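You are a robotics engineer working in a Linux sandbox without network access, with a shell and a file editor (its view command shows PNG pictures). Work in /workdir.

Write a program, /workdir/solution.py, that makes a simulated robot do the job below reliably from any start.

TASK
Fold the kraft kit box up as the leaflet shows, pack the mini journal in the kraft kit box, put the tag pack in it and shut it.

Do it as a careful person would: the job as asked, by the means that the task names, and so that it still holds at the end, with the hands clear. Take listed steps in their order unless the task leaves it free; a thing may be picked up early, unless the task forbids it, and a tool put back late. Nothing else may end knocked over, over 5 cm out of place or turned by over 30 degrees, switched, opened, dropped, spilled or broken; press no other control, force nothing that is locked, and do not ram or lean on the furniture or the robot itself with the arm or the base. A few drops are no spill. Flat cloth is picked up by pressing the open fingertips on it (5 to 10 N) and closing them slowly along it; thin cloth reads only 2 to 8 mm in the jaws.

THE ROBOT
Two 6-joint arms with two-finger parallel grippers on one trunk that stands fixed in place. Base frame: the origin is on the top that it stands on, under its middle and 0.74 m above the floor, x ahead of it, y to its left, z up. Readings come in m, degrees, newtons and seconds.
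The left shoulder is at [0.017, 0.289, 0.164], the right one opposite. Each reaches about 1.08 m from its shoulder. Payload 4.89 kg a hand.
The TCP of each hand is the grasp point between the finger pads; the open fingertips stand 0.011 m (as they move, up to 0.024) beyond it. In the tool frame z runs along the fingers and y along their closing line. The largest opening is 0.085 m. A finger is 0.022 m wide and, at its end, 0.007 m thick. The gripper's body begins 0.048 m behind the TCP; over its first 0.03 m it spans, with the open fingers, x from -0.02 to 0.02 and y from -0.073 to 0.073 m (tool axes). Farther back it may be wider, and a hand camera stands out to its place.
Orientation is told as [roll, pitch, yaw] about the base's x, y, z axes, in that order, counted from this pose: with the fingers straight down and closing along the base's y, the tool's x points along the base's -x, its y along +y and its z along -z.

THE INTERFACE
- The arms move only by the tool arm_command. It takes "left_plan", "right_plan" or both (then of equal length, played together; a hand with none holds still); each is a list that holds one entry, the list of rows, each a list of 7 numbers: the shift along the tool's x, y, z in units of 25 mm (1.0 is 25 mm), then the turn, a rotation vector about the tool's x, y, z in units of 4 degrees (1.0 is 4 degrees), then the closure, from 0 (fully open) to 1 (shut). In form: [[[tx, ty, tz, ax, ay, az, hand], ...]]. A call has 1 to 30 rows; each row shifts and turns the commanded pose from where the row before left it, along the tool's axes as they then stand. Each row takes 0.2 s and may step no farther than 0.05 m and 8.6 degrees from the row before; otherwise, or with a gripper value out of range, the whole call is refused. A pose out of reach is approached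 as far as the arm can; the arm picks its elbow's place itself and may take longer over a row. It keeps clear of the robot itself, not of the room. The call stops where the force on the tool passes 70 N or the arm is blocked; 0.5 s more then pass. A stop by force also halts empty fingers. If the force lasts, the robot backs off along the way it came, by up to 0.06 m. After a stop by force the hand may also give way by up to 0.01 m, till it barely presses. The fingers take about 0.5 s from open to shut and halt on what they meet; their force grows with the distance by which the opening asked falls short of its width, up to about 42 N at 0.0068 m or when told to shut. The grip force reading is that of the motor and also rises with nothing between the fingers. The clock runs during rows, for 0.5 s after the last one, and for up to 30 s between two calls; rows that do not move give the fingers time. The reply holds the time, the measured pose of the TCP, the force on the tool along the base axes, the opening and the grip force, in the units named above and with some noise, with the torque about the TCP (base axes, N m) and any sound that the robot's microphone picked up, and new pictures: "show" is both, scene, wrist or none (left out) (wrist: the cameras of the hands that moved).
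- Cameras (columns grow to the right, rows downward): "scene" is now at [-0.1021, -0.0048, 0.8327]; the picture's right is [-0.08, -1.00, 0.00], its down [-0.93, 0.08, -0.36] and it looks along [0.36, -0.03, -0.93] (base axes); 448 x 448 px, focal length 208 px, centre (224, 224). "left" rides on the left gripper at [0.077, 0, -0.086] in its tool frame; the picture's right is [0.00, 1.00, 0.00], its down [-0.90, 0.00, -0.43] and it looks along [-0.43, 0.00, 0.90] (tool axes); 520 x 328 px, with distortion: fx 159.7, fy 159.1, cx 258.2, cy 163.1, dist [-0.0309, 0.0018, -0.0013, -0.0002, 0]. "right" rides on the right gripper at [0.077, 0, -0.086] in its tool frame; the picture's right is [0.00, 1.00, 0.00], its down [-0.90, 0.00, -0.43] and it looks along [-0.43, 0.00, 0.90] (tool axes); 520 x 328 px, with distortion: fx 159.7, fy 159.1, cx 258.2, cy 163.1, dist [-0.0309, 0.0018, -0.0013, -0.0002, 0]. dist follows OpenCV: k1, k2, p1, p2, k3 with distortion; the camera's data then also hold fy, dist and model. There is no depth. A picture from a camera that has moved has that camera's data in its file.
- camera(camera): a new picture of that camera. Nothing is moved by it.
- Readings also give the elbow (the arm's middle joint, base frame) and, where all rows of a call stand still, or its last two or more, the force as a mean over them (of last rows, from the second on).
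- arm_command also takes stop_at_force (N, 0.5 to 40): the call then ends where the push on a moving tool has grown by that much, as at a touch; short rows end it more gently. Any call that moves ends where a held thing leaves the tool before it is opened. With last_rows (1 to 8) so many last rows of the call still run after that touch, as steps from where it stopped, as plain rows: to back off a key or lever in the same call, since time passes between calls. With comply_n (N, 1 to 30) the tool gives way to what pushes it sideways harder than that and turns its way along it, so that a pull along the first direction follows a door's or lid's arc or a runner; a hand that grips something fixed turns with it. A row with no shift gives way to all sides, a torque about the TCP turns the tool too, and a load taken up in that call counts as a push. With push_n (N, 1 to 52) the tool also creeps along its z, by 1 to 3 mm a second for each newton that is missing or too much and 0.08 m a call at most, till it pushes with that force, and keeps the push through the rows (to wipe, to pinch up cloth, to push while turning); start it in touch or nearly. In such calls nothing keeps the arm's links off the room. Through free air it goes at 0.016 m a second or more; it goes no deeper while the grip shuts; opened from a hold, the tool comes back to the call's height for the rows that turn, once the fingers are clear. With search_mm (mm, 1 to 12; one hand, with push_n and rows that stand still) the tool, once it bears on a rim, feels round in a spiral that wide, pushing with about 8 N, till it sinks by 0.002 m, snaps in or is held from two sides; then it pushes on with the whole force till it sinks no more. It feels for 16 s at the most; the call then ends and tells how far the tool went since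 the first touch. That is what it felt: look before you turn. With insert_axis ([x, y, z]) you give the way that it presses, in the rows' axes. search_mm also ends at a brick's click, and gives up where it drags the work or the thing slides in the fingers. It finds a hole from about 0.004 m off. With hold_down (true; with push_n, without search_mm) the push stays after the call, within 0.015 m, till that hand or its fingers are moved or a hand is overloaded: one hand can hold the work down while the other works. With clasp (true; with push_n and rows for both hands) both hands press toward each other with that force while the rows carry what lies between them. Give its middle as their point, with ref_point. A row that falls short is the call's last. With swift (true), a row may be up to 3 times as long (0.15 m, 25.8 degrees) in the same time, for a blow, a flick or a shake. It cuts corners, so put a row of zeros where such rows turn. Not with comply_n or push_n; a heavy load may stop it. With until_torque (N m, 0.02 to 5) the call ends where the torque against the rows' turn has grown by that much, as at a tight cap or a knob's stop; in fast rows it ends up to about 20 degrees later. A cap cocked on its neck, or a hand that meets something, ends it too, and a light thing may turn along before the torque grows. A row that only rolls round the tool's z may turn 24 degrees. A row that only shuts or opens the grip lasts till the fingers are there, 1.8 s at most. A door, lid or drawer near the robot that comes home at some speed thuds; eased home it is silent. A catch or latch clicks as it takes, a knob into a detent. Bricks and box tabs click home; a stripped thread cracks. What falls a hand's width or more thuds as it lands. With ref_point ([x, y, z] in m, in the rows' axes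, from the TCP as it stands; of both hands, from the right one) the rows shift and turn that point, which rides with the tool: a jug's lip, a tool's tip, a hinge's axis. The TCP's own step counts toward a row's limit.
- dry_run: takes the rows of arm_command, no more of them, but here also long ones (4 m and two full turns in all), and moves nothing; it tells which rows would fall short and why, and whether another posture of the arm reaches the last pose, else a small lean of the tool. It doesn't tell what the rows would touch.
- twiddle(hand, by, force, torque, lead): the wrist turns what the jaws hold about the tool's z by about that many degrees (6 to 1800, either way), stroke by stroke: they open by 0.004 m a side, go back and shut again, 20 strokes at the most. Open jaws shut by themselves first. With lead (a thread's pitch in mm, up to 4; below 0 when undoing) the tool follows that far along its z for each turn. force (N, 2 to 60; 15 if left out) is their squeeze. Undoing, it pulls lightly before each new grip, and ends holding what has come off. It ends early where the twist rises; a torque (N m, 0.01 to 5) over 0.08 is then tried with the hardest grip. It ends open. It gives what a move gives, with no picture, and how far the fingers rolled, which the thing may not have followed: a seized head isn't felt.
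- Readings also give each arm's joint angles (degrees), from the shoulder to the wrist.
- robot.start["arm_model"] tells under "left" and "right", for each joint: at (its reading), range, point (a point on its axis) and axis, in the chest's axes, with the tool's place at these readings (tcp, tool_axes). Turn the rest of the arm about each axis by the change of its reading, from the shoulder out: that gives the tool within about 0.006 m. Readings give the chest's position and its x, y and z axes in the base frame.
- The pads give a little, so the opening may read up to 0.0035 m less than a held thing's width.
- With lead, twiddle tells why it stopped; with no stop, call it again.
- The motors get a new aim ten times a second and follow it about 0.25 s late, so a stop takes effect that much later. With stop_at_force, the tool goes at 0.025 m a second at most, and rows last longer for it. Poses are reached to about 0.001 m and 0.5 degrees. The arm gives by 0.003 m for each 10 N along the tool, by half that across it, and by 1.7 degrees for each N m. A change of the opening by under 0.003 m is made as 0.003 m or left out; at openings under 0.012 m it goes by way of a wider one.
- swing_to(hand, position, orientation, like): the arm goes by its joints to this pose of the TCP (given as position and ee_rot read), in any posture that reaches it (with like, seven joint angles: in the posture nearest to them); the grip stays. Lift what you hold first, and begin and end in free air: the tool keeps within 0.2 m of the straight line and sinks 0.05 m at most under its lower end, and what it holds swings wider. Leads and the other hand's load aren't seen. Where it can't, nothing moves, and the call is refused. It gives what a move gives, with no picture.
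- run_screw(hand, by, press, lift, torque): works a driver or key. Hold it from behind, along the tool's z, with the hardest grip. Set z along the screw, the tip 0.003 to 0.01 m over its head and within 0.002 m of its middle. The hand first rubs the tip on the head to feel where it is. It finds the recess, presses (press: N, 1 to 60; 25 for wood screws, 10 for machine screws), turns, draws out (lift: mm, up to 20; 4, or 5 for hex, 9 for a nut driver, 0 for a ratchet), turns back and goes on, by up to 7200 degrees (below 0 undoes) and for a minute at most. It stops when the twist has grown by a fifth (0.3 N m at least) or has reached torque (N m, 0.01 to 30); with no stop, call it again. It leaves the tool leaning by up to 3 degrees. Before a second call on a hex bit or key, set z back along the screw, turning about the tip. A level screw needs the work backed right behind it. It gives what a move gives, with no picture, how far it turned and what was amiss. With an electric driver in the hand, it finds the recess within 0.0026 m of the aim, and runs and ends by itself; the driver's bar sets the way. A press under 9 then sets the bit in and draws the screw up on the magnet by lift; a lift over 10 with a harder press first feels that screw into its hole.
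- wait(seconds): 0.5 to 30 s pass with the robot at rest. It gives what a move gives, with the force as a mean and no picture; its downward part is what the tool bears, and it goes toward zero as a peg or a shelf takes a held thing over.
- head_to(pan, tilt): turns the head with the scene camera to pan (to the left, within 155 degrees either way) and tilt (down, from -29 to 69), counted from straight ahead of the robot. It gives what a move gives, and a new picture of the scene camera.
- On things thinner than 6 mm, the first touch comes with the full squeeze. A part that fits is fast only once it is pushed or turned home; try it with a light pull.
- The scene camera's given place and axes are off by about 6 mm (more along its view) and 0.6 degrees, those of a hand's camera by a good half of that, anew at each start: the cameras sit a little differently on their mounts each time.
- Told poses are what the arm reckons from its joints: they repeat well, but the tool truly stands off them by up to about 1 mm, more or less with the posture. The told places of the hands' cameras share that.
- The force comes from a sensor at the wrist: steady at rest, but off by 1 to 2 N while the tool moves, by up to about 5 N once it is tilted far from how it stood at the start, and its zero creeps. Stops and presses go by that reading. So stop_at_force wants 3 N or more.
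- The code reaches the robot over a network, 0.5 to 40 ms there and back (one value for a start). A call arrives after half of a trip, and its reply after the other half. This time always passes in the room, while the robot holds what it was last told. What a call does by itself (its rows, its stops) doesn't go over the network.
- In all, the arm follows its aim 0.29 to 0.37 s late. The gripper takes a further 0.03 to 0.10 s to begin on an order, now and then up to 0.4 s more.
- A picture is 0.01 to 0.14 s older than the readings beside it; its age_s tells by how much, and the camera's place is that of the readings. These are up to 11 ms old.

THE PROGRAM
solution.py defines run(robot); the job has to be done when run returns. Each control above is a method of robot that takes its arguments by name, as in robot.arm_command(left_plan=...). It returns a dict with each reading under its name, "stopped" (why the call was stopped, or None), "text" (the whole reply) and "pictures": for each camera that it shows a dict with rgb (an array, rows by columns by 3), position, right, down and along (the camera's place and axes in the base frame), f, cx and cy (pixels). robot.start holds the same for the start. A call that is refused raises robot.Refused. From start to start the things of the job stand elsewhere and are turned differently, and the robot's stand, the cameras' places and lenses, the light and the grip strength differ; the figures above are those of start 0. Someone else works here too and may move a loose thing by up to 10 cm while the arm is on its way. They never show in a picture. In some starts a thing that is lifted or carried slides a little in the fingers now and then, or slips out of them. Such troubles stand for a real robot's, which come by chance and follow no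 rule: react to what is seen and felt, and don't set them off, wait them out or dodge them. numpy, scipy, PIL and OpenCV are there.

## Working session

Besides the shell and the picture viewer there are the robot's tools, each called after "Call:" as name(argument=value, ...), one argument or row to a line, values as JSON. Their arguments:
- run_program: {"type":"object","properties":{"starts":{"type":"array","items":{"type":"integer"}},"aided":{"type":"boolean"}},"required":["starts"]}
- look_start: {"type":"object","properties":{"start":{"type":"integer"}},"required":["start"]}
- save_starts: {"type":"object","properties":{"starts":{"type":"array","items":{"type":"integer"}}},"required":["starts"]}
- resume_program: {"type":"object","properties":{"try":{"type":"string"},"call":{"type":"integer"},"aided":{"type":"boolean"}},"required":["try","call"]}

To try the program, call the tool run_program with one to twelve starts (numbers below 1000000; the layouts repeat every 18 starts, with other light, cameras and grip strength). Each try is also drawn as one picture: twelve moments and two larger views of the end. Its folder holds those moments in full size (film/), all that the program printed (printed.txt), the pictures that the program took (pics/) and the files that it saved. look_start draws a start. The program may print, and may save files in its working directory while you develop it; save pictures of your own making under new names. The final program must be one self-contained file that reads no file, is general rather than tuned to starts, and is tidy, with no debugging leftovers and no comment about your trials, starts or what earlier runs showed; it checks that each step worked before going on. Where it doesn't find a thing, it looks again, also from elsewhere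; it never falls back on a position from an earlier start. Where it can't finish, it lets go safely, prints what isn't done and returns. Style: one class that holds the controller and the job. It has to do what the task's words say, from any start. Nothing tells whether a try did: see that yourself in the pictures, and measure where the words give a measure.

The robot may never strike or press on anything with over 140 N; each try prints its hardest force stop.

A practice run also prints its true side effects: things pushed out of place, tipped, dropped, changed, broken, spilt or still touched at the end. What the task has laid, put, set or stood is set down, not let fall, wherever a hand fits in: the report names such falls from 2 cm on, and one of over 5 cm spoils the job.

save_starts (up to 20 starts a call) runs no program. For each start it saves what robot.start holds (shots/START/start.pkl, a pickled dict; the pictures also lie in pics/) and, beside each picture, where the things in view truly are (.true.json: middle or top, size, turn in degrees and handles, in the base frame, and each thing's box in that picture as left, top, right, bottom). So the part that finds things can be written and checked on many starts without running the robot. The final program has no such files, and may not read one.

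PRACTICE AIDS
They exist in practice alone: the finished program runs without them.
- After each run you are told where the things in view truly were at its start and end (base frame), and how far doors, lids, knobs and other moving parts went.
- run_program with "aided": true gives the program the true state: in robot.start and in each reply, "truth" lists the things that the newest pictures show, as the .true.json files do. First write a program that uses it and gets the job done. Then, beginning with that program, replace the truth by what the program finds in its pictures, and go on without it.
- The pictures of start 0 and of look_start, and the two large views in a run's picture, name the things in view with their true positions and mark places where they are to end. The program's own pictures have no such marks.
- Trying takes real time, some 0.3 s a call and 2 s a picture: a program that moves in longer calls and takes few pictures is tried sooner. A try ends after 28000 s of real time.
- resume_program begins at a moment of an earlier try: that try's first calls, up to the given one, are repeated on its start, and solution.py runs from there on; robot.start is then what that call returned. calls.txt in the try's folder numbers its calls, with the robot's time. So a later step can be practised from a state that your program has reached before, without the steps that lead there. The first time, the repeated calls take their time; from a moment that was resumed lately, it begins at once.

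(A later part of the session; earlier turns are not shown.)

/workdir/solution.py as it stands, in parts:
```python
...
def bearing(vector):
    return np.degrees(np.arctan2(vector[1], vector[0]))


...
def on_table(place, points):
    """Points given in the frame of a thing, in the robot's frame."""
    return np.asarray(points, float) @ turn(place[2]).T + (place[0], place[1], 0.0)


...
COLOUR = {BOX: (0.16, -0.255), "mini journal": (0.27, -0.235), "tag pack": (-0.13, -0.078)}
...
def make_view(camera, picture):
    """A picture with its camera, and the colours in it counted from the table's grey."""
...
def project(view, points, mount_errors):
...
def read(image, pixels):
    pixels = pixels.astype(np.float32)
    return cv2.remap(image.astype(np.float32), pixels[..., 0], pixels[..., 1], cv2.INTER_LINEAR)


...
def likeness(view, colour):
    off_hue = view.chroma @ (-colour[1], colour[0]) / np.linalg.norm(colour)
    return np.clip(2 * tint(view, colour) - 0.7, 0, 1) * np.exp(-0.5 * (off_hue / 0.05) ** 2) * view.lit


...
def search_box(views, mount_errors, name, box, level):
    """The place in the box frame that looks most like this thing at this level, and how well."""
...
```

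View /workdir/z.png

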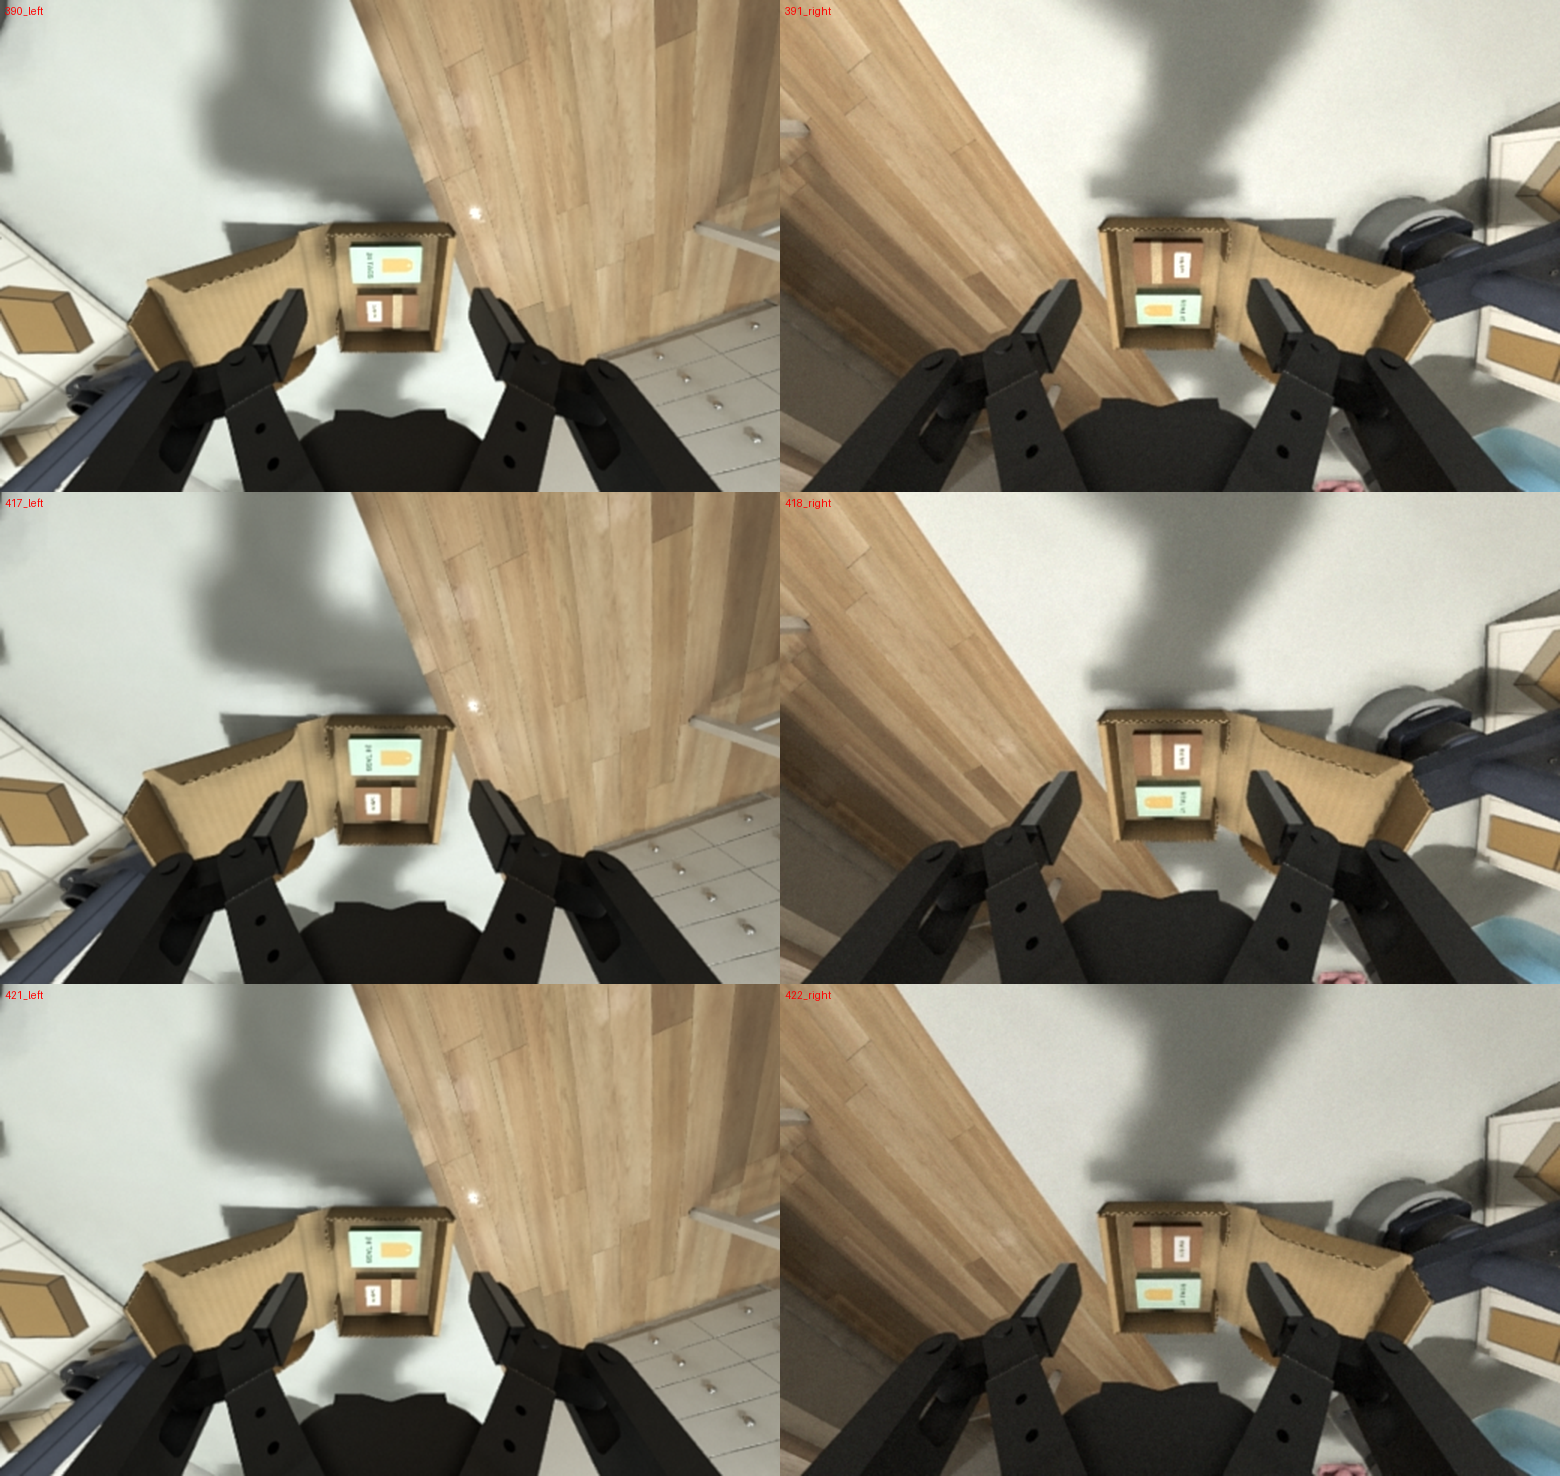

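```bash
cd /workdir; cat runs/099_start1290/pics/390_left.json; echo; cat > dev/inbox.py <<'E'
import sys, glob, json, os, re, importlib.util
import numpy as np
from PIL import Image
from multiprocessing import Pool
spec=importlib.util.spec_from_file_location('S',sys.argv[1]); S=importlib.util.module_from_spec(spec); spec.loader.exec_module(S)
ME={c:np.zeros(6) for c in ('left','right','scene')}
def load(p):
    j=json.load(open(p[:-4]+'.json')); j['rgb']=np.array(Image.open(p).convert('RGB'))
    return j
def pairs(d):
    fs=sorted(glob.glob(d+'/pics/*_left.png')); out=[]
    for f in fs:
        n=int(os.path.basename(f)[:3]); r=f'{d}/pics/{n+1:03d}_right.png'
        if os.path.exists(r) and not os.path.exists(f'{d}/pics/{n+2:03d}_scene.png') and n>80: out.append((n,f,r))
    return out
def job(a):
    d,n,l,r=a
    pl,pr=load(l),load(r)
    views=[S.make_view('left',pl),S.make_view('right',pr)]
    a,b=views[0].origin,views[1].origin
    box=np.array([*((a+b)/2)[:2],S.bearing(a-b)-90])
    res=[]
    for name in S.ITEM_SIZE:
        place,score,level=max(((*S.search_box(views,ME,name,box,lv),lv) for lv in (3.0,16.0,29.0,42.0)),key=lambda f:f[1])
        res.append(f'{name[:4]} {score:.2f} lv{level:2.0f} {np.round(place).astype(int)!s:16}')
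    return f'{os.path.basename(d)} {n} '+' | '.join(res)
if __name__=='__main__':
    jobs=[(d,*p) for pat in sys.argv[2:] for d in sorted(glob.glob(pat)) for p in pairs(d)[12:-2]]
    with Pool(os.cpu_count()) as P:
        for s in P.imap(job,jobs): print(s,flush=True)
E
nproc; time python3 dev/inbox.py solution.py 'runs/09[789]_*' > dev/inbox_old.txt; cat dev/inbox_old.txt
```

```text
{"position": [0.3537, 0.1061, 0.2676], "right": [0.9051, -0.4251, -0.0015], "down": [-0.3832, -0.8172, 0.4306], "along": [-0.1843, -0.3891, -0.9026], "f": 159.7, "cx": 258.2, "cy": 163.1, "fy": 159.1, "dist": [-0.0309, 0.0018, -0.0013, -0.0002, 0], "model": "radial", "age_s": 0.045}
2
097_start1003 334 mini 0.02 lv 3 [ -87 -116   51] | tag  0.47 lv42 [  87 -106  -60]
097_start1003 355 mini 0.02 lv16 [ -87 -108   51] | tag  0.45 lv29 [  87 -134    9]
097_start1003 359 mini 0.02 lv 3 [87 -3 -3]       | tag  0.44 lv29 [  87 -134    9]
097_start1003 388 mini 0.62 lv 3 [ -2 -34   0]    | tag  0.45 lv29 [  87 -134    9]
097_start1003 392 mini 0.62 lv 3 [ -2 -34   3]    | tag  0.44 lv29 [  87 -134    9]
097_start1003 413 mini 0.61 lv 3 [ -2 -36   0]    | tag  0.72 lv 3 [-2 40  0]      
097_start1003 417 mini 0.62 lv 3 [ -2 -36   0]    | tag  0.72 lv 3 [-2 40  0]      
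097_start1003 422 mini 0.61 lv 3 [ -2 -36   0]    | tag  0.71 lv 3 [-2 39  0]      
097_start1010 317 mini 0.37 lv29 [  87 -134  -87] | tag  0.09 lv42 [-87 134  -6]   
097_start1010 338 mini 0.36 lv29 [  87 -134   42] | tag  0.08 lv42 [-87 134 -87]   
097_start1010 342 mini 0.35 lv42 [  87 -130  -84] | tag  0.08 lv42 [-87 134 -87]   
097_start1010 363 mini 0.64 lv 3 [ -4 -40   0]    | tag  0.06 lv42 [-87 134 -36]   
097_start1010 368 mini 0.64 lv 3 [ -4 -40   0]    | tag  0.08 lv42 [-87 134 -90]   
097_start1010 389 mini 0.64 lv 3 [ -4 -40   0]    | tag  0.77 lv 3 [-3 33  0]      
097_start1010 393 mini 0.65 lv 3 [ -6 -40   0]    | tag  0.77 lv 3 [-3 33  0]      
097_start1010 397 mini 0.64 lv 3 [ -4 -40   0]    | tag  0.77 lv 3 [-3 33  0]      
097_start1028 316 mini 0.46 lv29 [  87 -132  -51] | tag  0.03 lv42 [-87 134 -39]   
097_start1028 338 mini 0.42 lv29 [  87 -134  -87] | tag  0.15 lv42 [-87 134  66]   
097_start1028 342 mini 0.40 lv29 [  87 -134  -87] | tag  0.13 lv42 [-87 134  72]   
097_start1028 363 mini 0.67 lv 3 [  2 -34   0]    | tag  0.12 lv42 [-87 134  72]   
097_start1028 367 mini 0.68 lv 3 [  2 -34   0]    | tag  0.12 lv42 [-87 134  72]   
097_start1028 388 mini 0.67 lv 3 [  2 -34   0]    | tag  0.74 lv 3 [ 3 39  0]      
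097_start1028 392 mini 0.68 lv 3 [  2 -34   0]    | tag  0.74 lv 3 [ 3 38  0]      
097_start1028 396 mini 0.68 lv 3 [  2 -34   0]    | tag  0.75 lv 3 [ 3 39  0]      
097_start1045 317 mini 0.32 lv42 [ 72 134 -60]    | tag  0.04 lv42 [-87 134 -24]   
097_start1045 338 mini 0.30 lv16 [ 87 134 -66]    | tag  0.02 lv29 [ 87 -90  21]   
097_start1045 342 mini 0.31 lv16 [ 87 134 -60]    | tag  0.01 lv42 [ 87 -94  24]   
097_start1045 372 mini 0.70 lv 3 [ -3 -33   0]    | tag  0.05 lv 3 [ 30 -63 -39]   
097_start1045 376 mini 0.70 lv 3 [ -3 -33   0]    | tag  0.05 lv 3 [ 30 -63 -39]   
097_start1045 397 mini 0.69 lv 3 [ -3 -34   0]    | tag  0.82 lv 3 [ 0 38  0]      
097_start1045 401 mini 0.69 lv 3 [ -3 -34   0]    | tag  0.82 lv 3 [ 0 38  0]      
097_start1045 405 mini 0.70 lv 3 [ -3 -34   0]    | tag  0.82 lv 3 [ 0 38  0]      
097_start1067 314 mini 0.34 lv42 [  87 -129   27] | tag  0.00 lv42 [50 68  0]      
097_start1067 335 mini 0.32 lv42 [  87 -134   27] | tag  0.04 lv42 [-87 134  81]   
097_start1067 340 mini 0.31 lv42 [  87 -134   27] | tag  0.03 lv42 [-87 134  81]   
097_start1067 361 mini 0.69 lv 3 [ -2 -30   0]    | tag  0.04 lv42 [-87 134  78]   
097_start1067 365 mini 0.68 lv 3 [ -2 -30   0]    | tag  0.04 lv42 [-87 134  78]   
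097_start1067 384 mini 0.68 lv 3 [ -3 -30   0]    | tag  0.28 lv42 [-68 134 -84]   
097_start1067 413 mini 0.68 lv 3 [ -3 -33   0]    | tag  0.52 lv 3 [-2 40  0]      
097_start1067 417 mini 0.68 lv 3 [ -3 -33   0]    | tag  0.78 lv 3 [ 0 40  0]      
097_start1067 421 mini 0.68 lv 3 [ -3 -33   0]    | tag  0.79 lv 3 [ 0 40  0]      
097_start1086 315 mini 0.41 lv29 [  87 -126  -63] | tag  0.02 lv42 [-87 134   6]   
097_start1086 336 mini 0.38 lv29 [  87 -134  -66] | tag  0.07 lv42 [-86 134 -66]   
097_start1086 340 mini 0.38 lv29 [  87 -134  -66] | tag  0.08 lv42 [-86 134 -66]   
097_start1086 361 mini 0.64 lv 3 [ -2 -32   0]    | tag  0.07 lv42 [-87 134  72]   
097_start1086 365 mini 0.65 lv 3 [ -2 -32   0]    | tag  0.07 lv42 [-86 134 -66]   
097_start1086 387 mini 0.66 lv 3 [ -2 -33   0]    | tag  0.81 lv 3 [ 0 39  0]      
097_start1086 391 mini 0.64 lv 3 [ -2 -32   0]    | tag  0.80 lv 3 [ 0 39  0]      
097_start1086 395 mini 0.65 lv 3 [ -2 -33   0]    | tag  0.80 lv 3 [-2 39  0]      
098_start1101 314 mini 0.37 lv29 [  87 -134   24] | tag  0.03 lv42 [  72 -134  -66]
098_start1101 335 mini 0.35 lv42 [  87 -120   15] | tag  0.15 lv42 [-87 134 -87]   
098_start1101 339 mini 0.35 lv42 [  87 -120   15] | tag  0.15 lv42 [-87 134 -69]   
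098_start1101 360 mini 0.60 lv 3 [ -3 -33   0]    | tag  0.12 lv42 [-87 134  84]   
098_start1101 365 mini 0.63 lv 3 [ -3 -32   0]    | tag  0.09 lv42 [-87 134 -87]   
098_start1101 386 mini 0.61 lv 3 [ -3 -34   0]    | tag  0.76 lv 3 [-3 39  0]      
098_start1101 390 mini 0.63 lv 3 [ -3 -34   0]    | tag  0.76 lv 3 [-3 39  0]      
098_start1101 394 mini 0.63 lv 3 [ -3 -34   0]    | tag  0.76 lv 3 [-3 39  0]      
098_start1120 316 mini 0.43 lv16 [  87 -134   75] | tag  0.10 lv42 [-87 134  -6]   
098_start1120 338 mini 0.42 lv29 [  87 -134   51] | tag  0.02 lv29 [  87 -134  -39]
098_start1120 342 mini 0.42 lv29 [  87 -134   51] | tag  0.01 lv29 [  87 -134  -39]
098_start1120 363 mini 0.65 lv 3 [ -3 -34   0]    | tag  0.08 lv42 [-87 134  84]   
098_start1120 367 mini 0.65 lv 3 [ -4 -34   0]    | tag  0.08 lv42 [-87 134  84]   
098_start1120 388 mini 0.65 lv 3 [ -3 -38   0]    | tag  0.75 lv 3 [-3 38  0]      
098_start1120 392 mini 0.65 lv 3 [ -3 -39   0]    | tag  0.75 lv 3 [-3 38  0]      
098_start1120 396 mini 0.65 lv 3 [ -3 -38   0]    | tag  0.75 lv 3 [-3 38  0]      
098_start1141 326 mini 0.41 lv29 [  87 -132  -33] | tag  0.00 lv42 [  3 134  72]   
098_start1141 347 mini 0.39 lv29 [  87 -129  -45] | tag  0.04 lv42 [-84 134  66]   
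098_start1141 351 mini 0.39 lv29 [  87 -129  -45] | tag  0.05 lv42 [-86 134  66]   
098_start1141 372 mini 0.64 lv 3 [ -2 -32   3]    | tag  0.06 lv42 [-87 134  66]   
098_start1141 376 mini 0.64 lv 3 [ -2 -32   0]    | tag  0.07 lv42 [-87 134  66]   
098_start1141 397 mini 0.64 lv 3 [ -3 -33   3]    | tag  0.80 lv 3 [-3 40  0]      
098_start1141 402 mini 0.64 lv 3 [ -3 -33   3]    | tag  0.80 lv 3 [-3 40  0]      
098_start1141 406 mini 0.63 lv 3 [ -3 -32   6]    | tag  0.80 lv 3 [-3 40  0]      
098_start1163 318 mini 0.30 lv42 [  87 -128  -75] | tag  0.02 lv42 [-87 134 -18]   
098_start1163 340 mini 0.30 lv42 [  87 -134  -18] | tag  0.06 lv42 [-87 134  66]   
098_start1163 344 mini 0.29 lv42 [  87 -134  -15] | tag  0.05 lv42 [-86 134  66]   
098_start1163 365 mini 0.65 lv 3 [ -4 -34   0]    | tag  0.06 lv42 [-86 134  66]   
098_start1163 369 mini 0.64 lv 3 [ -4 -34   0]    | tag  0.06 lv42 [-87 134  66]   
098_start1163 390 mini 0.65 lv 3 [ -4 -33  -3]    | tag  0.80 lv 3 [-3 40  0]      
098_start1163 394 mini 0.65 lv 3 [ -6 -33   0]    | tag  0.80 lv 3 [-3 40  0]      
098_start1163 398 mini 0.65 lv 3 [ -6 -33   0]    | tag  0.80 lv 3 [-3 40  0]      
098_start1184 316 mini 0.43 lv29 [  86 -134  -87] | tag  0.01 lv42 [-87  -3  30]   
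098_start1184 337 mini 0.41 lv42 [  87 -114   15] | tag  0.00 lv 3 [-69  69 -81]   
098_start1184 341 mini 0.41 lv42 [  87 -114   15] | tag  0.00 lv 3 [-150 -195   87]
098_start1184 362 mini 0.68 lv 3 [ -4 -33   0]    | tag  0.00 lv 3 [-150 -195   87]
098_start1184 367 mini 0.67 lv 3 [ -4 -33   0]    | tag  0.01 lv 3 [ -3 -87  39]   
098_start1184 396 mini 0.66 lv 3 [ -3 -33  -3]    | tag  0.81 lv 3 [-2 39  0]      
098_start1184 400 mini 0.67 lv 3 [ -3 -33   0]    | tag  0.81 lv 3 [-3 40  0]      
098_start1184 404 mini 0.67 lv 3 [ -4 -33   0]    | tag  0.81 lv 3 [-2 40  0]      
098_start1205 318 mini 0.42 lv 3 [  87 -132    6] | tag  0.02 lv42 [  63 -129  -51]
098_start1205 339 mini 0.40 lv29 [  87 -134   -9] | tag  0.02 lv42 [  80 -134   51]
098_start1205 343 mini 0.40 lv29 [  87 -134   -9] | tag  0.01 lv42 [  82 -134   51]
098_start1205 364 mini 0.70 lv 3 [ -4 -36   0]    | tag  0.05 lv 3 [ -4 -63 -39]   
098_start1205 368 mini 0.70 lv 3 [ -4 -36   0]    | tag  0.05 lv 3 [ -4 -63 -39]   
098_start1205 398 mini 0.70 lv 3 [ -4 -38   0]    | tag  0.83 lv 3 [-4 36  0]      
098_start1205 402 mini 0.70 lv 3 [ -4 -38   0]    | tag  0.83 lv 3 [-4 36  0]      
098_start1205 406 mini 0.70 lv 3 [ -4 -38   0]    | tag  0.83 lv 3 [-3 36  0]      
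099_start1206 324 mini 0.46 lv29 [  87 -124  -90] | tag  0.01 lv42 [  69 -132  -51]
099_start1206 345 mini 0.41 lv42 [  87 -122   84] | tag  0.13 lv42 [-87 134  72]   
099_start1206 349 mini 0.40 lv42 [  87 -122   84] | tag  0.13 lv42 [-87 134  72]   
099_start1206 370 mini 0.67 lv 3 [ -3 -32   0]    | tag  0.12 lv42 [-87 134 -66]   
099_start1206 374 mini 0.67 lv 3 [ -3 -32   0]    | tag  0.13 lv42 [-87 134  66]   
099_start1206 395 mini 0.68 lv 3 [ -3 -32   0]    | tag  0.80 lv 3 [-4 39  0]      
099_start1206 400 mini 0.68 lv 3 [ -3 -32   0]    | tag  0.80 lv 3 [-4 39  0]      
099_start1206 404 mini 0.68 lv 3 [ -3 -32   0]    | tag  0.80 lv 3 [-4 39  0]      
099_start1232 319 mini 0.40 lv29 [  87 -128  -33] | tag  0.06 lv42 [-87 134 -72]   
099_start1232 340 mini 0.36 lv16 [  82 -132  -36] | tag  0.07 lv42 [-81 134  66]   
099_start1232 344 mini 0.37 lv16 [  84 -132  -36] | tag  0.08 lv42 [-76 134  66]   
099_start1232 362 mini 0.30 lv29 [  30 -134    0] | tag  0.08 lv42 [-76 134  66]   
099_start1232 392 mini 0.66 lv 3 [  6 -30   0]    | tag  0.08 lv42 [-76 134  66]   
099_start1232 396 mini 0.66 lv 3 [  6 -30   0]    | tag  0.08 lv42 [-76 134  66]   
099_start1232 417 mini 0.67 lv 3 [  8 -34   0]    | tag  0.79 lv 3 [ 2 40  0]      
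099_start1232 421 mini 0.67 lv 3 [  6 -33   0]    | tag  0.79 lv 3 [ 0 40  0]      
099_start1232 425 mini 0.66 lv 3 [  8 -33   0]    | tag  0.78 lv 3 [ 0 40  0]      
099_start1251 321 mini 0.42 lv29 [  87 -134   66] | tag  0.03 lv42 [-87 134   6]   
099_start1251 342 mini 0.39 lv29 [  87 -134   48] | tag  0.00 lv 3 [-150 -195   87]
099_start1251 346 mini 0.40 lv29 [  87 -134   42] | tag  0.01 lv42 [-69 126  39]   
099_start1251 367 mini 0.69 lv 3 [ -2 -36   0]    | tag  0.00 lv42 [-87 126  30]   
099_start1251 372 mini 0.69 lv 3 [ -3 -36   0]    | tag  0.01 lv42 [-87 -12  51]   
099_start1251 393 mini 0.69 lv 3 [ -3 -34   0]    | tag  0.79 lv 3 [ 0 38  0]      
099_start1251 397 mini 0.70 lv 3 [ -2 -36   0]    | tag  0.79 lv 3 [ 0 38  0]      
099_start1251 401 mini 0.69 lv 3 [ -3 -34   0]    | tag  0.79 lv 3 [ 0 38  0]      
099_start1270 315 mini 0.28 lv16 [ 34 134 -66]    | tag  0.03 lv42 [-87 134 -27]   
099_start1270 337 mini 0.29 lv 3 [ 78 134 -66]    | tag  0.04 lv42 [-87 134  84]   
099_start1270 341 mini 0.29 lv 3 [ 80 134 -66]    | tag  0.04 lv42 [-87 134  84]   
099_start1270 362 mini 0.65 lv 3 [ -4 -33   0]    | tag  0.05 lv42 [-87 134  81]   
099_start1270 366 mini 0.64 lv 3 [ -4 -33   0]    | tag  0.04 lv 3 [ -4 -63 -39]   
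099_start1270 387 mini 0.65 lv 3 [ -3 -34   0]    | tag  0.76 lv 3 [-2 39  0]      
099_start1270 391 mini 0.65 lv 3 [ -4 -34   0]    | tag  0.76 lv 3 [ 0 39  0]      
099_start1270 395 mini 0.65 lv 3 [ -3 -36   0]    | tag  0.76 lv 3 [-2 39  0]      
099_start1290 318 mini 0.37 lv29 [  87 -134   51] | tag  0.00 lv42 [-87  54  15]   
099_start1290 339 mini 0.31 lv42 [  87 -117   36] | tag  0.05 lv42 [-87 134  84]   
099_start1290 344 mini 0.31 lv42 [  87 -117   36] | tag  0.04 lv42 [-87 134  84]   
099_start1290 365 mini 0.63 lv 3 [  0 -38   0]    | tag  0.05 lv42 [-87 134  84]   
099_start1290 369 mini 0.62 lv 3 [  0 -38   0]    | tag  0.04 lv42 [-87 134  84]   
099_start1290 390 mini 0.62 lv 3 [ -2 -39   0]    | tag  0.41 lv 3 [-2 38 -3]      
099_start1290 417 mini 0.63 lv 3 [  0 -39   0]    | tag  0.58 lv 3 [-2 36  0]      
099_start1290 421 mini 0.64 lv 3 [  0 -39   0]    | tag  0.55 lv 3 [-2 36  0]      
099_start1290 425 mini 0.63 lv 3 [  0 -39   0]    | tag  0.52 lv 3 [ 0 38 -3]      
099_start1311 314 mini 0.49 lv29 [  87 -130   66] | tag  0.01 lv 3 [  86 -134  -39]
099_start1311 335 mini 0.47 lv29 [  87 -134   57] | tag  0.11 lv42 [-87 134  78]   
099_start1311 339 mini 0.45 lv29 [  87 -134   57] | tag  0.12 lv42 [-87 134  84]   
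099_start1311 360 mini 0.65 lv 3 [ -4 -32   0]    | tag  0.11 lv42 [-87 134 -75]   
099_start1311 365 mini 0.66 lv 3 [ -4 -32   0]    | tag  0.11 lv42 [-87 134  78]   
099_start1311 386 mini 0.65 lv 3 [ -4 -33   0]    | tag  0.76 lv 3 [-4 40  0]      
099_start1311 390 mini 0.65 lv 3 [ -4 -33   0]    | tag  0.78 lv 3 [-4 39  0]      
099_start1311 394 mini 0.66 lv 3 [ -4 -33   0]    | tag  0.78 lv 3 [-4 39  0]      
099_start1330 316 mini 0.42 lv29 [  87 -134   51] | tag  0.00 lv42 [-70 106  63]   
099_start1330 337 mini 0.36 lv42 [  87 -118   36] | tag  0.00 lv42 [-78 114  30]   
099_start1330 341 mini 0.36 lv42 [  87 -118   36] | tag  0.00 lv42 [-70  63  24]   
099_start1330 363 mini 0.71 lv 3 [ -4 -36   0]    | tag  0.01 lv 3 [-40 -76  39]   
099_start1330 367 mini 0.72 lv 3 [ -4 -36   0]    | tag  0.01 lv 3 [ -8 -82 -39]   
099_start1330 388 mini 0.71 lv 3 [ -6 -39   0]    | tag  0.83 lv 3 [-6 36  0]      
099_start1330 392 mini 0.70 lv 3 [ -6 -39   0]    | tag  0.83 lv 3 [-6 36  0]      
099_start1330 396 mini 0.71 lv 3 [ -6 -39   0]    | tag  0.83 lv 3 [-6 36  0]      
real	3m29.480s
user	6m49.613s
sys	0m3.298s
```

```bash
cd /workdir; python3 - <<'E'
from PIL import Image, ImageDraw
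d='runs/099_start1232/pics/'
names=['349_right','367_right','375_right','384_right']
W,H=520,328
im=Image.new('RGB',(W*2*3//2,H*2*3//2))
for i,n in enumerate(names):
    p=Image.open(d+n+'.png').convert('RGB').resize((W*3//2,H*3//2),Image.LANCZOS)
    ImageDraw.Draw(p).text((5,5),n,fill=(255,0,0))
    im.paste(p,((i%2)*W*3//2,(i//2)*H*3//2))
im.save('z2.png')
E
```

```text
(no output)
```

View /workdir/z2.png

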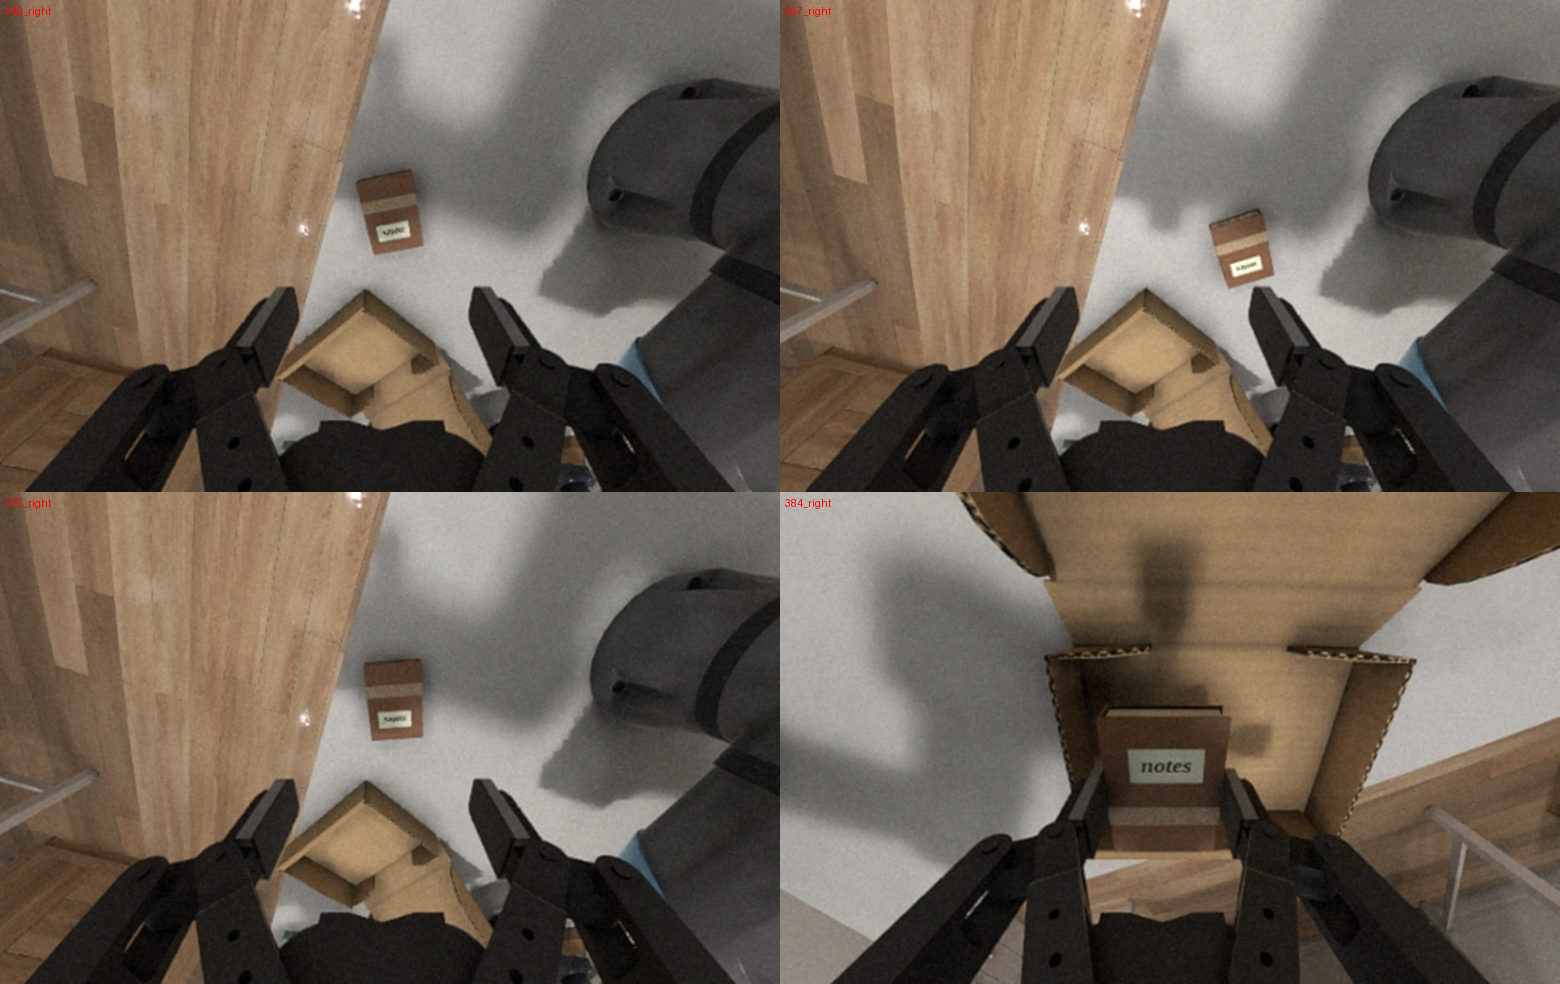

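```bash
cd /workdir; sed -n 640,735p solution.py; ls src; cat src/mkfinal.sh; cat src/sub.py
```

```text
    def park(self, name):
        """Slides a thing out of the way of the folding."""
        for _ in range(4):
            hand = self.nearer_hand(name)
            spot = self.parking_spot(hand)
            if np.linalg.norm(self.items[name][:2] - spot) < 20:
                return
            self.drag(hand, ITEM_SIZE[name][2], [self.reaching(hand, *point, 0, bearing(point - ARM_FOOT[hand]) + 90 * SIDE[hand])
                                                 for point in np.linspace(self.items[name][:2], spot, 6)])
            self.find_item(name)
        raise RuntimeError(f"the {name} could not be moved aside")

    def make_room(self):
        """Looks whether the things that still wait on the table have stayed aside."""
        for name in ITEM_SIZE:
            if name not in self.packed:
                self.find_item(name)
                self.park(name)

    def clamp_spots(self, place, edges, gap):
        """Where the two fingers stand on the table, this far off two opposite edges of the blank."""
        across = np.subtract(*edges) / np.linalg.norm(np.subtract(*edges))
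        return {hand: on_table(place, [*(edge + across * SIDE[hand] * (EDGE + gap)), 0])[:2]
                for hand, edge in zip(HANDS, edges)}

    def clamp_reach(self, places, edges):
        """Through how many of these places both hands can follow two edges of the blank."""
        for count, place in enumerate(places):
            spots = self.clamp_spots(place, edges, 0.0 if count else 12.0)
            if not 40 < bearing(spots["left"] - spots["right"]) < 155 or any(
                    np.linalg.norm(spot) < 112 or np.linalg.norm(spot - ARM_FOOT[hand]) < 235
                    or spot[0] + SIDE[hand] * spot[1] < 130 for hand, spot in spots.items()):
                return count
        return len(places)

    def nudge_blank(self):
        """Turns and slides the blank toward its station, held lightly between two fingertips."""
        rim = np.vstack([rim for rim, _ in box_faces({})])
        goal = np.array([*FRONT_STATION[:2], wrap(FRONT_STATION[2], self.box[2])])
        places = np.linspace(self.box, goal, 3 + int(abs(goal[2] - self.box[2]) / 4))
        places[5:, 1] = goal[1]  # a long turn is made midway between the arms
        for place in places[1:]:
            place[0] -= max(0.0, on_table(place, rim)[:, 0].max() - FARTHEST_AHEAD)
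        edges = max((pair[::order] for panel, angle, *pair in CLAMP_EDGES if abs(self.folds[panel] - angle) < 15
                     for order in (1, -1)),
                    key=lambda pair: self.clamp_reach(places, pair))
        places = places[:self.clamp_reach(places, edges)]
        if len(places) < 2:
            raise RuntimeError("no two edges of the blank are in reach")

        def fingers(steps):
            paths = {hand: [] for hand in HANDS}
            for place, gap, z in steps:
                spots = self.clamp_spots(place, edges, gap)
                for hand in HANDS:
                    paths[hand].append(self.reaching(hand, *spots[hand], z, bearing(spots[hand] - spots[OTHER[hand]])))
            return paths

        self.travel(**{hand: path[0] for hand, path in fingers([(places[0], 12, 5)]).items()})
        self.trim(*HANDS)
        self.move(speed=15.0, **fingers([(places[0], 12, HOVER), (places[0], -0.8, HOVER)]))
        self.move(speed=40.0, spin=20.0, **fingers([(place, -0.8, HOVER) for place in places]))
        self.move(speed=40.0, **fingers([(places[-1], 6, HOVER), (places[-1], 8, 30)]))
        self.box = places[-1]

    def bring_to(self, station):
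        """Slides the box to a station, unless it stands there."""
        has_wall = self.folds["front wall"] > 75
        shift, twist = (7.0, 2.5) if has_wall else (13.0, 4.5)
        for _ in range(9):
            if np.linalg.norm(self.box[:2] - station[:2]) < shift and abs(wrap(self.box[2] - station[2])) < twist:
                self.box[2] = wrap(self.box[2])
                return
            if has_wall:
                self.travel(height=self.headroom(), left=self.resting("left"))
                self.take_wall("right", 0, 18)
                self.slide_box(station, 0, 18)
            else:
                self.nudge_blank()
            if self.calibrated:
                self.look_at_box()
            else:
                self.find_box()
        raise RuntimeError("the box could not be brought into reach")

    def prepare(self):
        self.survey()
        for name in ITEM_SIZE:
            self.park(name)
        self.bring_to(FRONT_STATION)
        self.calibrate()

    # ---------------------------------------------------------------- folding
    # A crease keeps only part of a bend, so each panel is bent well past its goal and held there.

a2_model.py
a_head.py
b_ctrl.py
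c_look.py
d_prep.py
dev_base.py
e_fold.py
f1.py
f2.py
f3.py
f4.py
f5.py
f6.py
fake.py
g_pack.py
h_run.py
mk.sh
mkfinal.sh
sub.py
t1.py
t2.py
v1.py
v10.py
v11.py
v2.py
v3.py
v4.py
v5.py
v6.py
v7.py
v8.py
v9.py
vt.py
x1.py
x2.py
x3.py
x4.py
x5.py
x6.py
x7.py
x8.py
#!/bin/sh
cd /workdir/src; cat a_head.py a2_model.py b_ctrl.py c_look.py d_prep.py e_fold.py g_pack.py h_run.py > ../solution.py; python3 -m py_compile ../solution.py; wc ../solution.py
FILES=['a_head','a2_model','b_ctrl','c_look','d_prep','e_fold','g_pack','h_run']
def sub(old,new):
    hits=[f for f in FILES if old in open(f'/workdir/src/{f}.py').read()]
    assert len(hits)==1,(old,hits)
    f=f'/workdir/src/{hits[0]}.py'; s=open(f).read(); assert s.count(old)==1; open(f,'w').write(s.replace(old,new))
```

```bash
cd /workdir; cat > dev/px.py <<'E'
import sys; sys.argv=['x','solution.py']; sys.path.insert(0,'dev')
from inbox import *
np.set_printoptions(precision=3,suppress=True,linewidth=200)
for d,n,pl in (('099_start1290',390,(-2,38)),('099_start1290',417,(-2,36)),('099_start1290',425,(0,38)),('097_start1067',413,(-2,40)),('097_start1067',417,(0,40)),('097_start1003',417,(-2,40)),('099_start1330',392,(-6,36))):
    ps=[load(f'runs/{d}/pics/{n}_left.png'),load(f'runs/{d}/pics/{n+1}_right.png')]
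    views=[S.make_view(c,p) for c,p in zip(('left','right'),ps)]
    a,b=views[0].origin,views[1].origin
    box=np.array([*((a+b)/2)[:2],S.bearing(a-b)-90])
    g=np.stack(np.meshgrid(np.arange(-38,38,1.5)+pl[0],np.arange(-21,21,1.5)+pl[1],19.5),-1)[:,:,0]
    for v in views:
        px=S.project(v,S.on_table(box,g),ME)
        raw=S.read(v.picture['rgb'],px).reshape(-1,3); ch=S.read(v.chroma,px).reshape(-1,2)
        m=ch[:,0]<np.percentile(ch[:,0],55)
        c=np.array(S.COLOUR['tag pack']); med=np.median(ch[m],0)
        print(d,n,v.camera,'raw',np.median(raw[m],0),'chroma',med,'tint %.2f off %.3f'%(med@c/(c@c),med@(-c[1],c[0])/np.linalg.norm(c)),'like %.2f'%S.read(S.likeness(v,S.COLOUR['tag pack']),px).mean(),'max',v.picture['rgb'].reshape(-1,3).max(0))
E
python3 dev/px.py
```

```text
099_start1290 390 left raw [233.35  254.907 240.812] chroma [-0.059 -0.008] tint 0.36 off -0.023 like 0.09 max [255 255 254]
099_start1290 390 right raw [230.938 252.785 224.895] chroma [-0.083 -0.045] tint 0.62 off -0.004 like 0.31 max [255 255 255]
099_start1290 417 left raw [224.93  253.5   233.146] chroma [-0.089 -0.033] tint 0.61 off -0.017 like 0.32 max [255 255 252]
099_start1290 417 right raw [220.035 243.517 215.969] chroma [-0.098 -0.054] tint 0.74 off -0.004 like 0.46 max [255 255 253]
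099_start1290 425 left raw [227.258 254.485 234.797] chroma [-0.082 -0.028] tint 0.56 off -0.018 like 0.25 max [255 255 253]
099_start1290 425 right raw [228.355 252.156 223.777] chroma [-0.091 -0.054] tint 0.70 off -0.001 like 0.38 max [255 255 253]
097_start1067 413 left raw [211.344 254.651 243.125] chroma [-0.094 -0.041] tint 0.67 off -0.013 like 0.40 max [255 255 255]
097_start1067 413 right raw [235.09  254.824 243.539] chroma [-0.056 -0.   ] tint 0.31 off -0.028 like 0.11 max [255 255 255]
097_start1067 417 left raw [205.    250.994 236.062] chroma [-0.11  -0.056] tint 0.82 off -0.009 like 0.59 max [255 255 255]
097_start1067 417 right raw [217.656 253.188 225.775] chroma [-0.122 -0.066] tint 0.91 off -0.006 like 0.63 max [255 255 251]
097_start1003 417 left raw [188.02  218.156 194.484] chroma [-0.139 -0.076] tint 1.04 off -0.007 like 0.69 max [255 255 231]
097_start1003 417 right raw [188.273 225.5   206.72 ] chroma [-0.125 -0.085] tint 1.00 off 0.009 like 0.58 max [255 255 252]
099_start1330 392 left raw [192.522 217.344 194.66 ] chroma [-0.13  -0.075] tint 0.99 off -0.002 like 0.69 max [248 243 236]
099_start1330 392 right raw [202.334 230.178 200.281] chroma [-0.136 -0.078] tint 1.03 off -0.003 like 0.65 max [255 255 240]
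```

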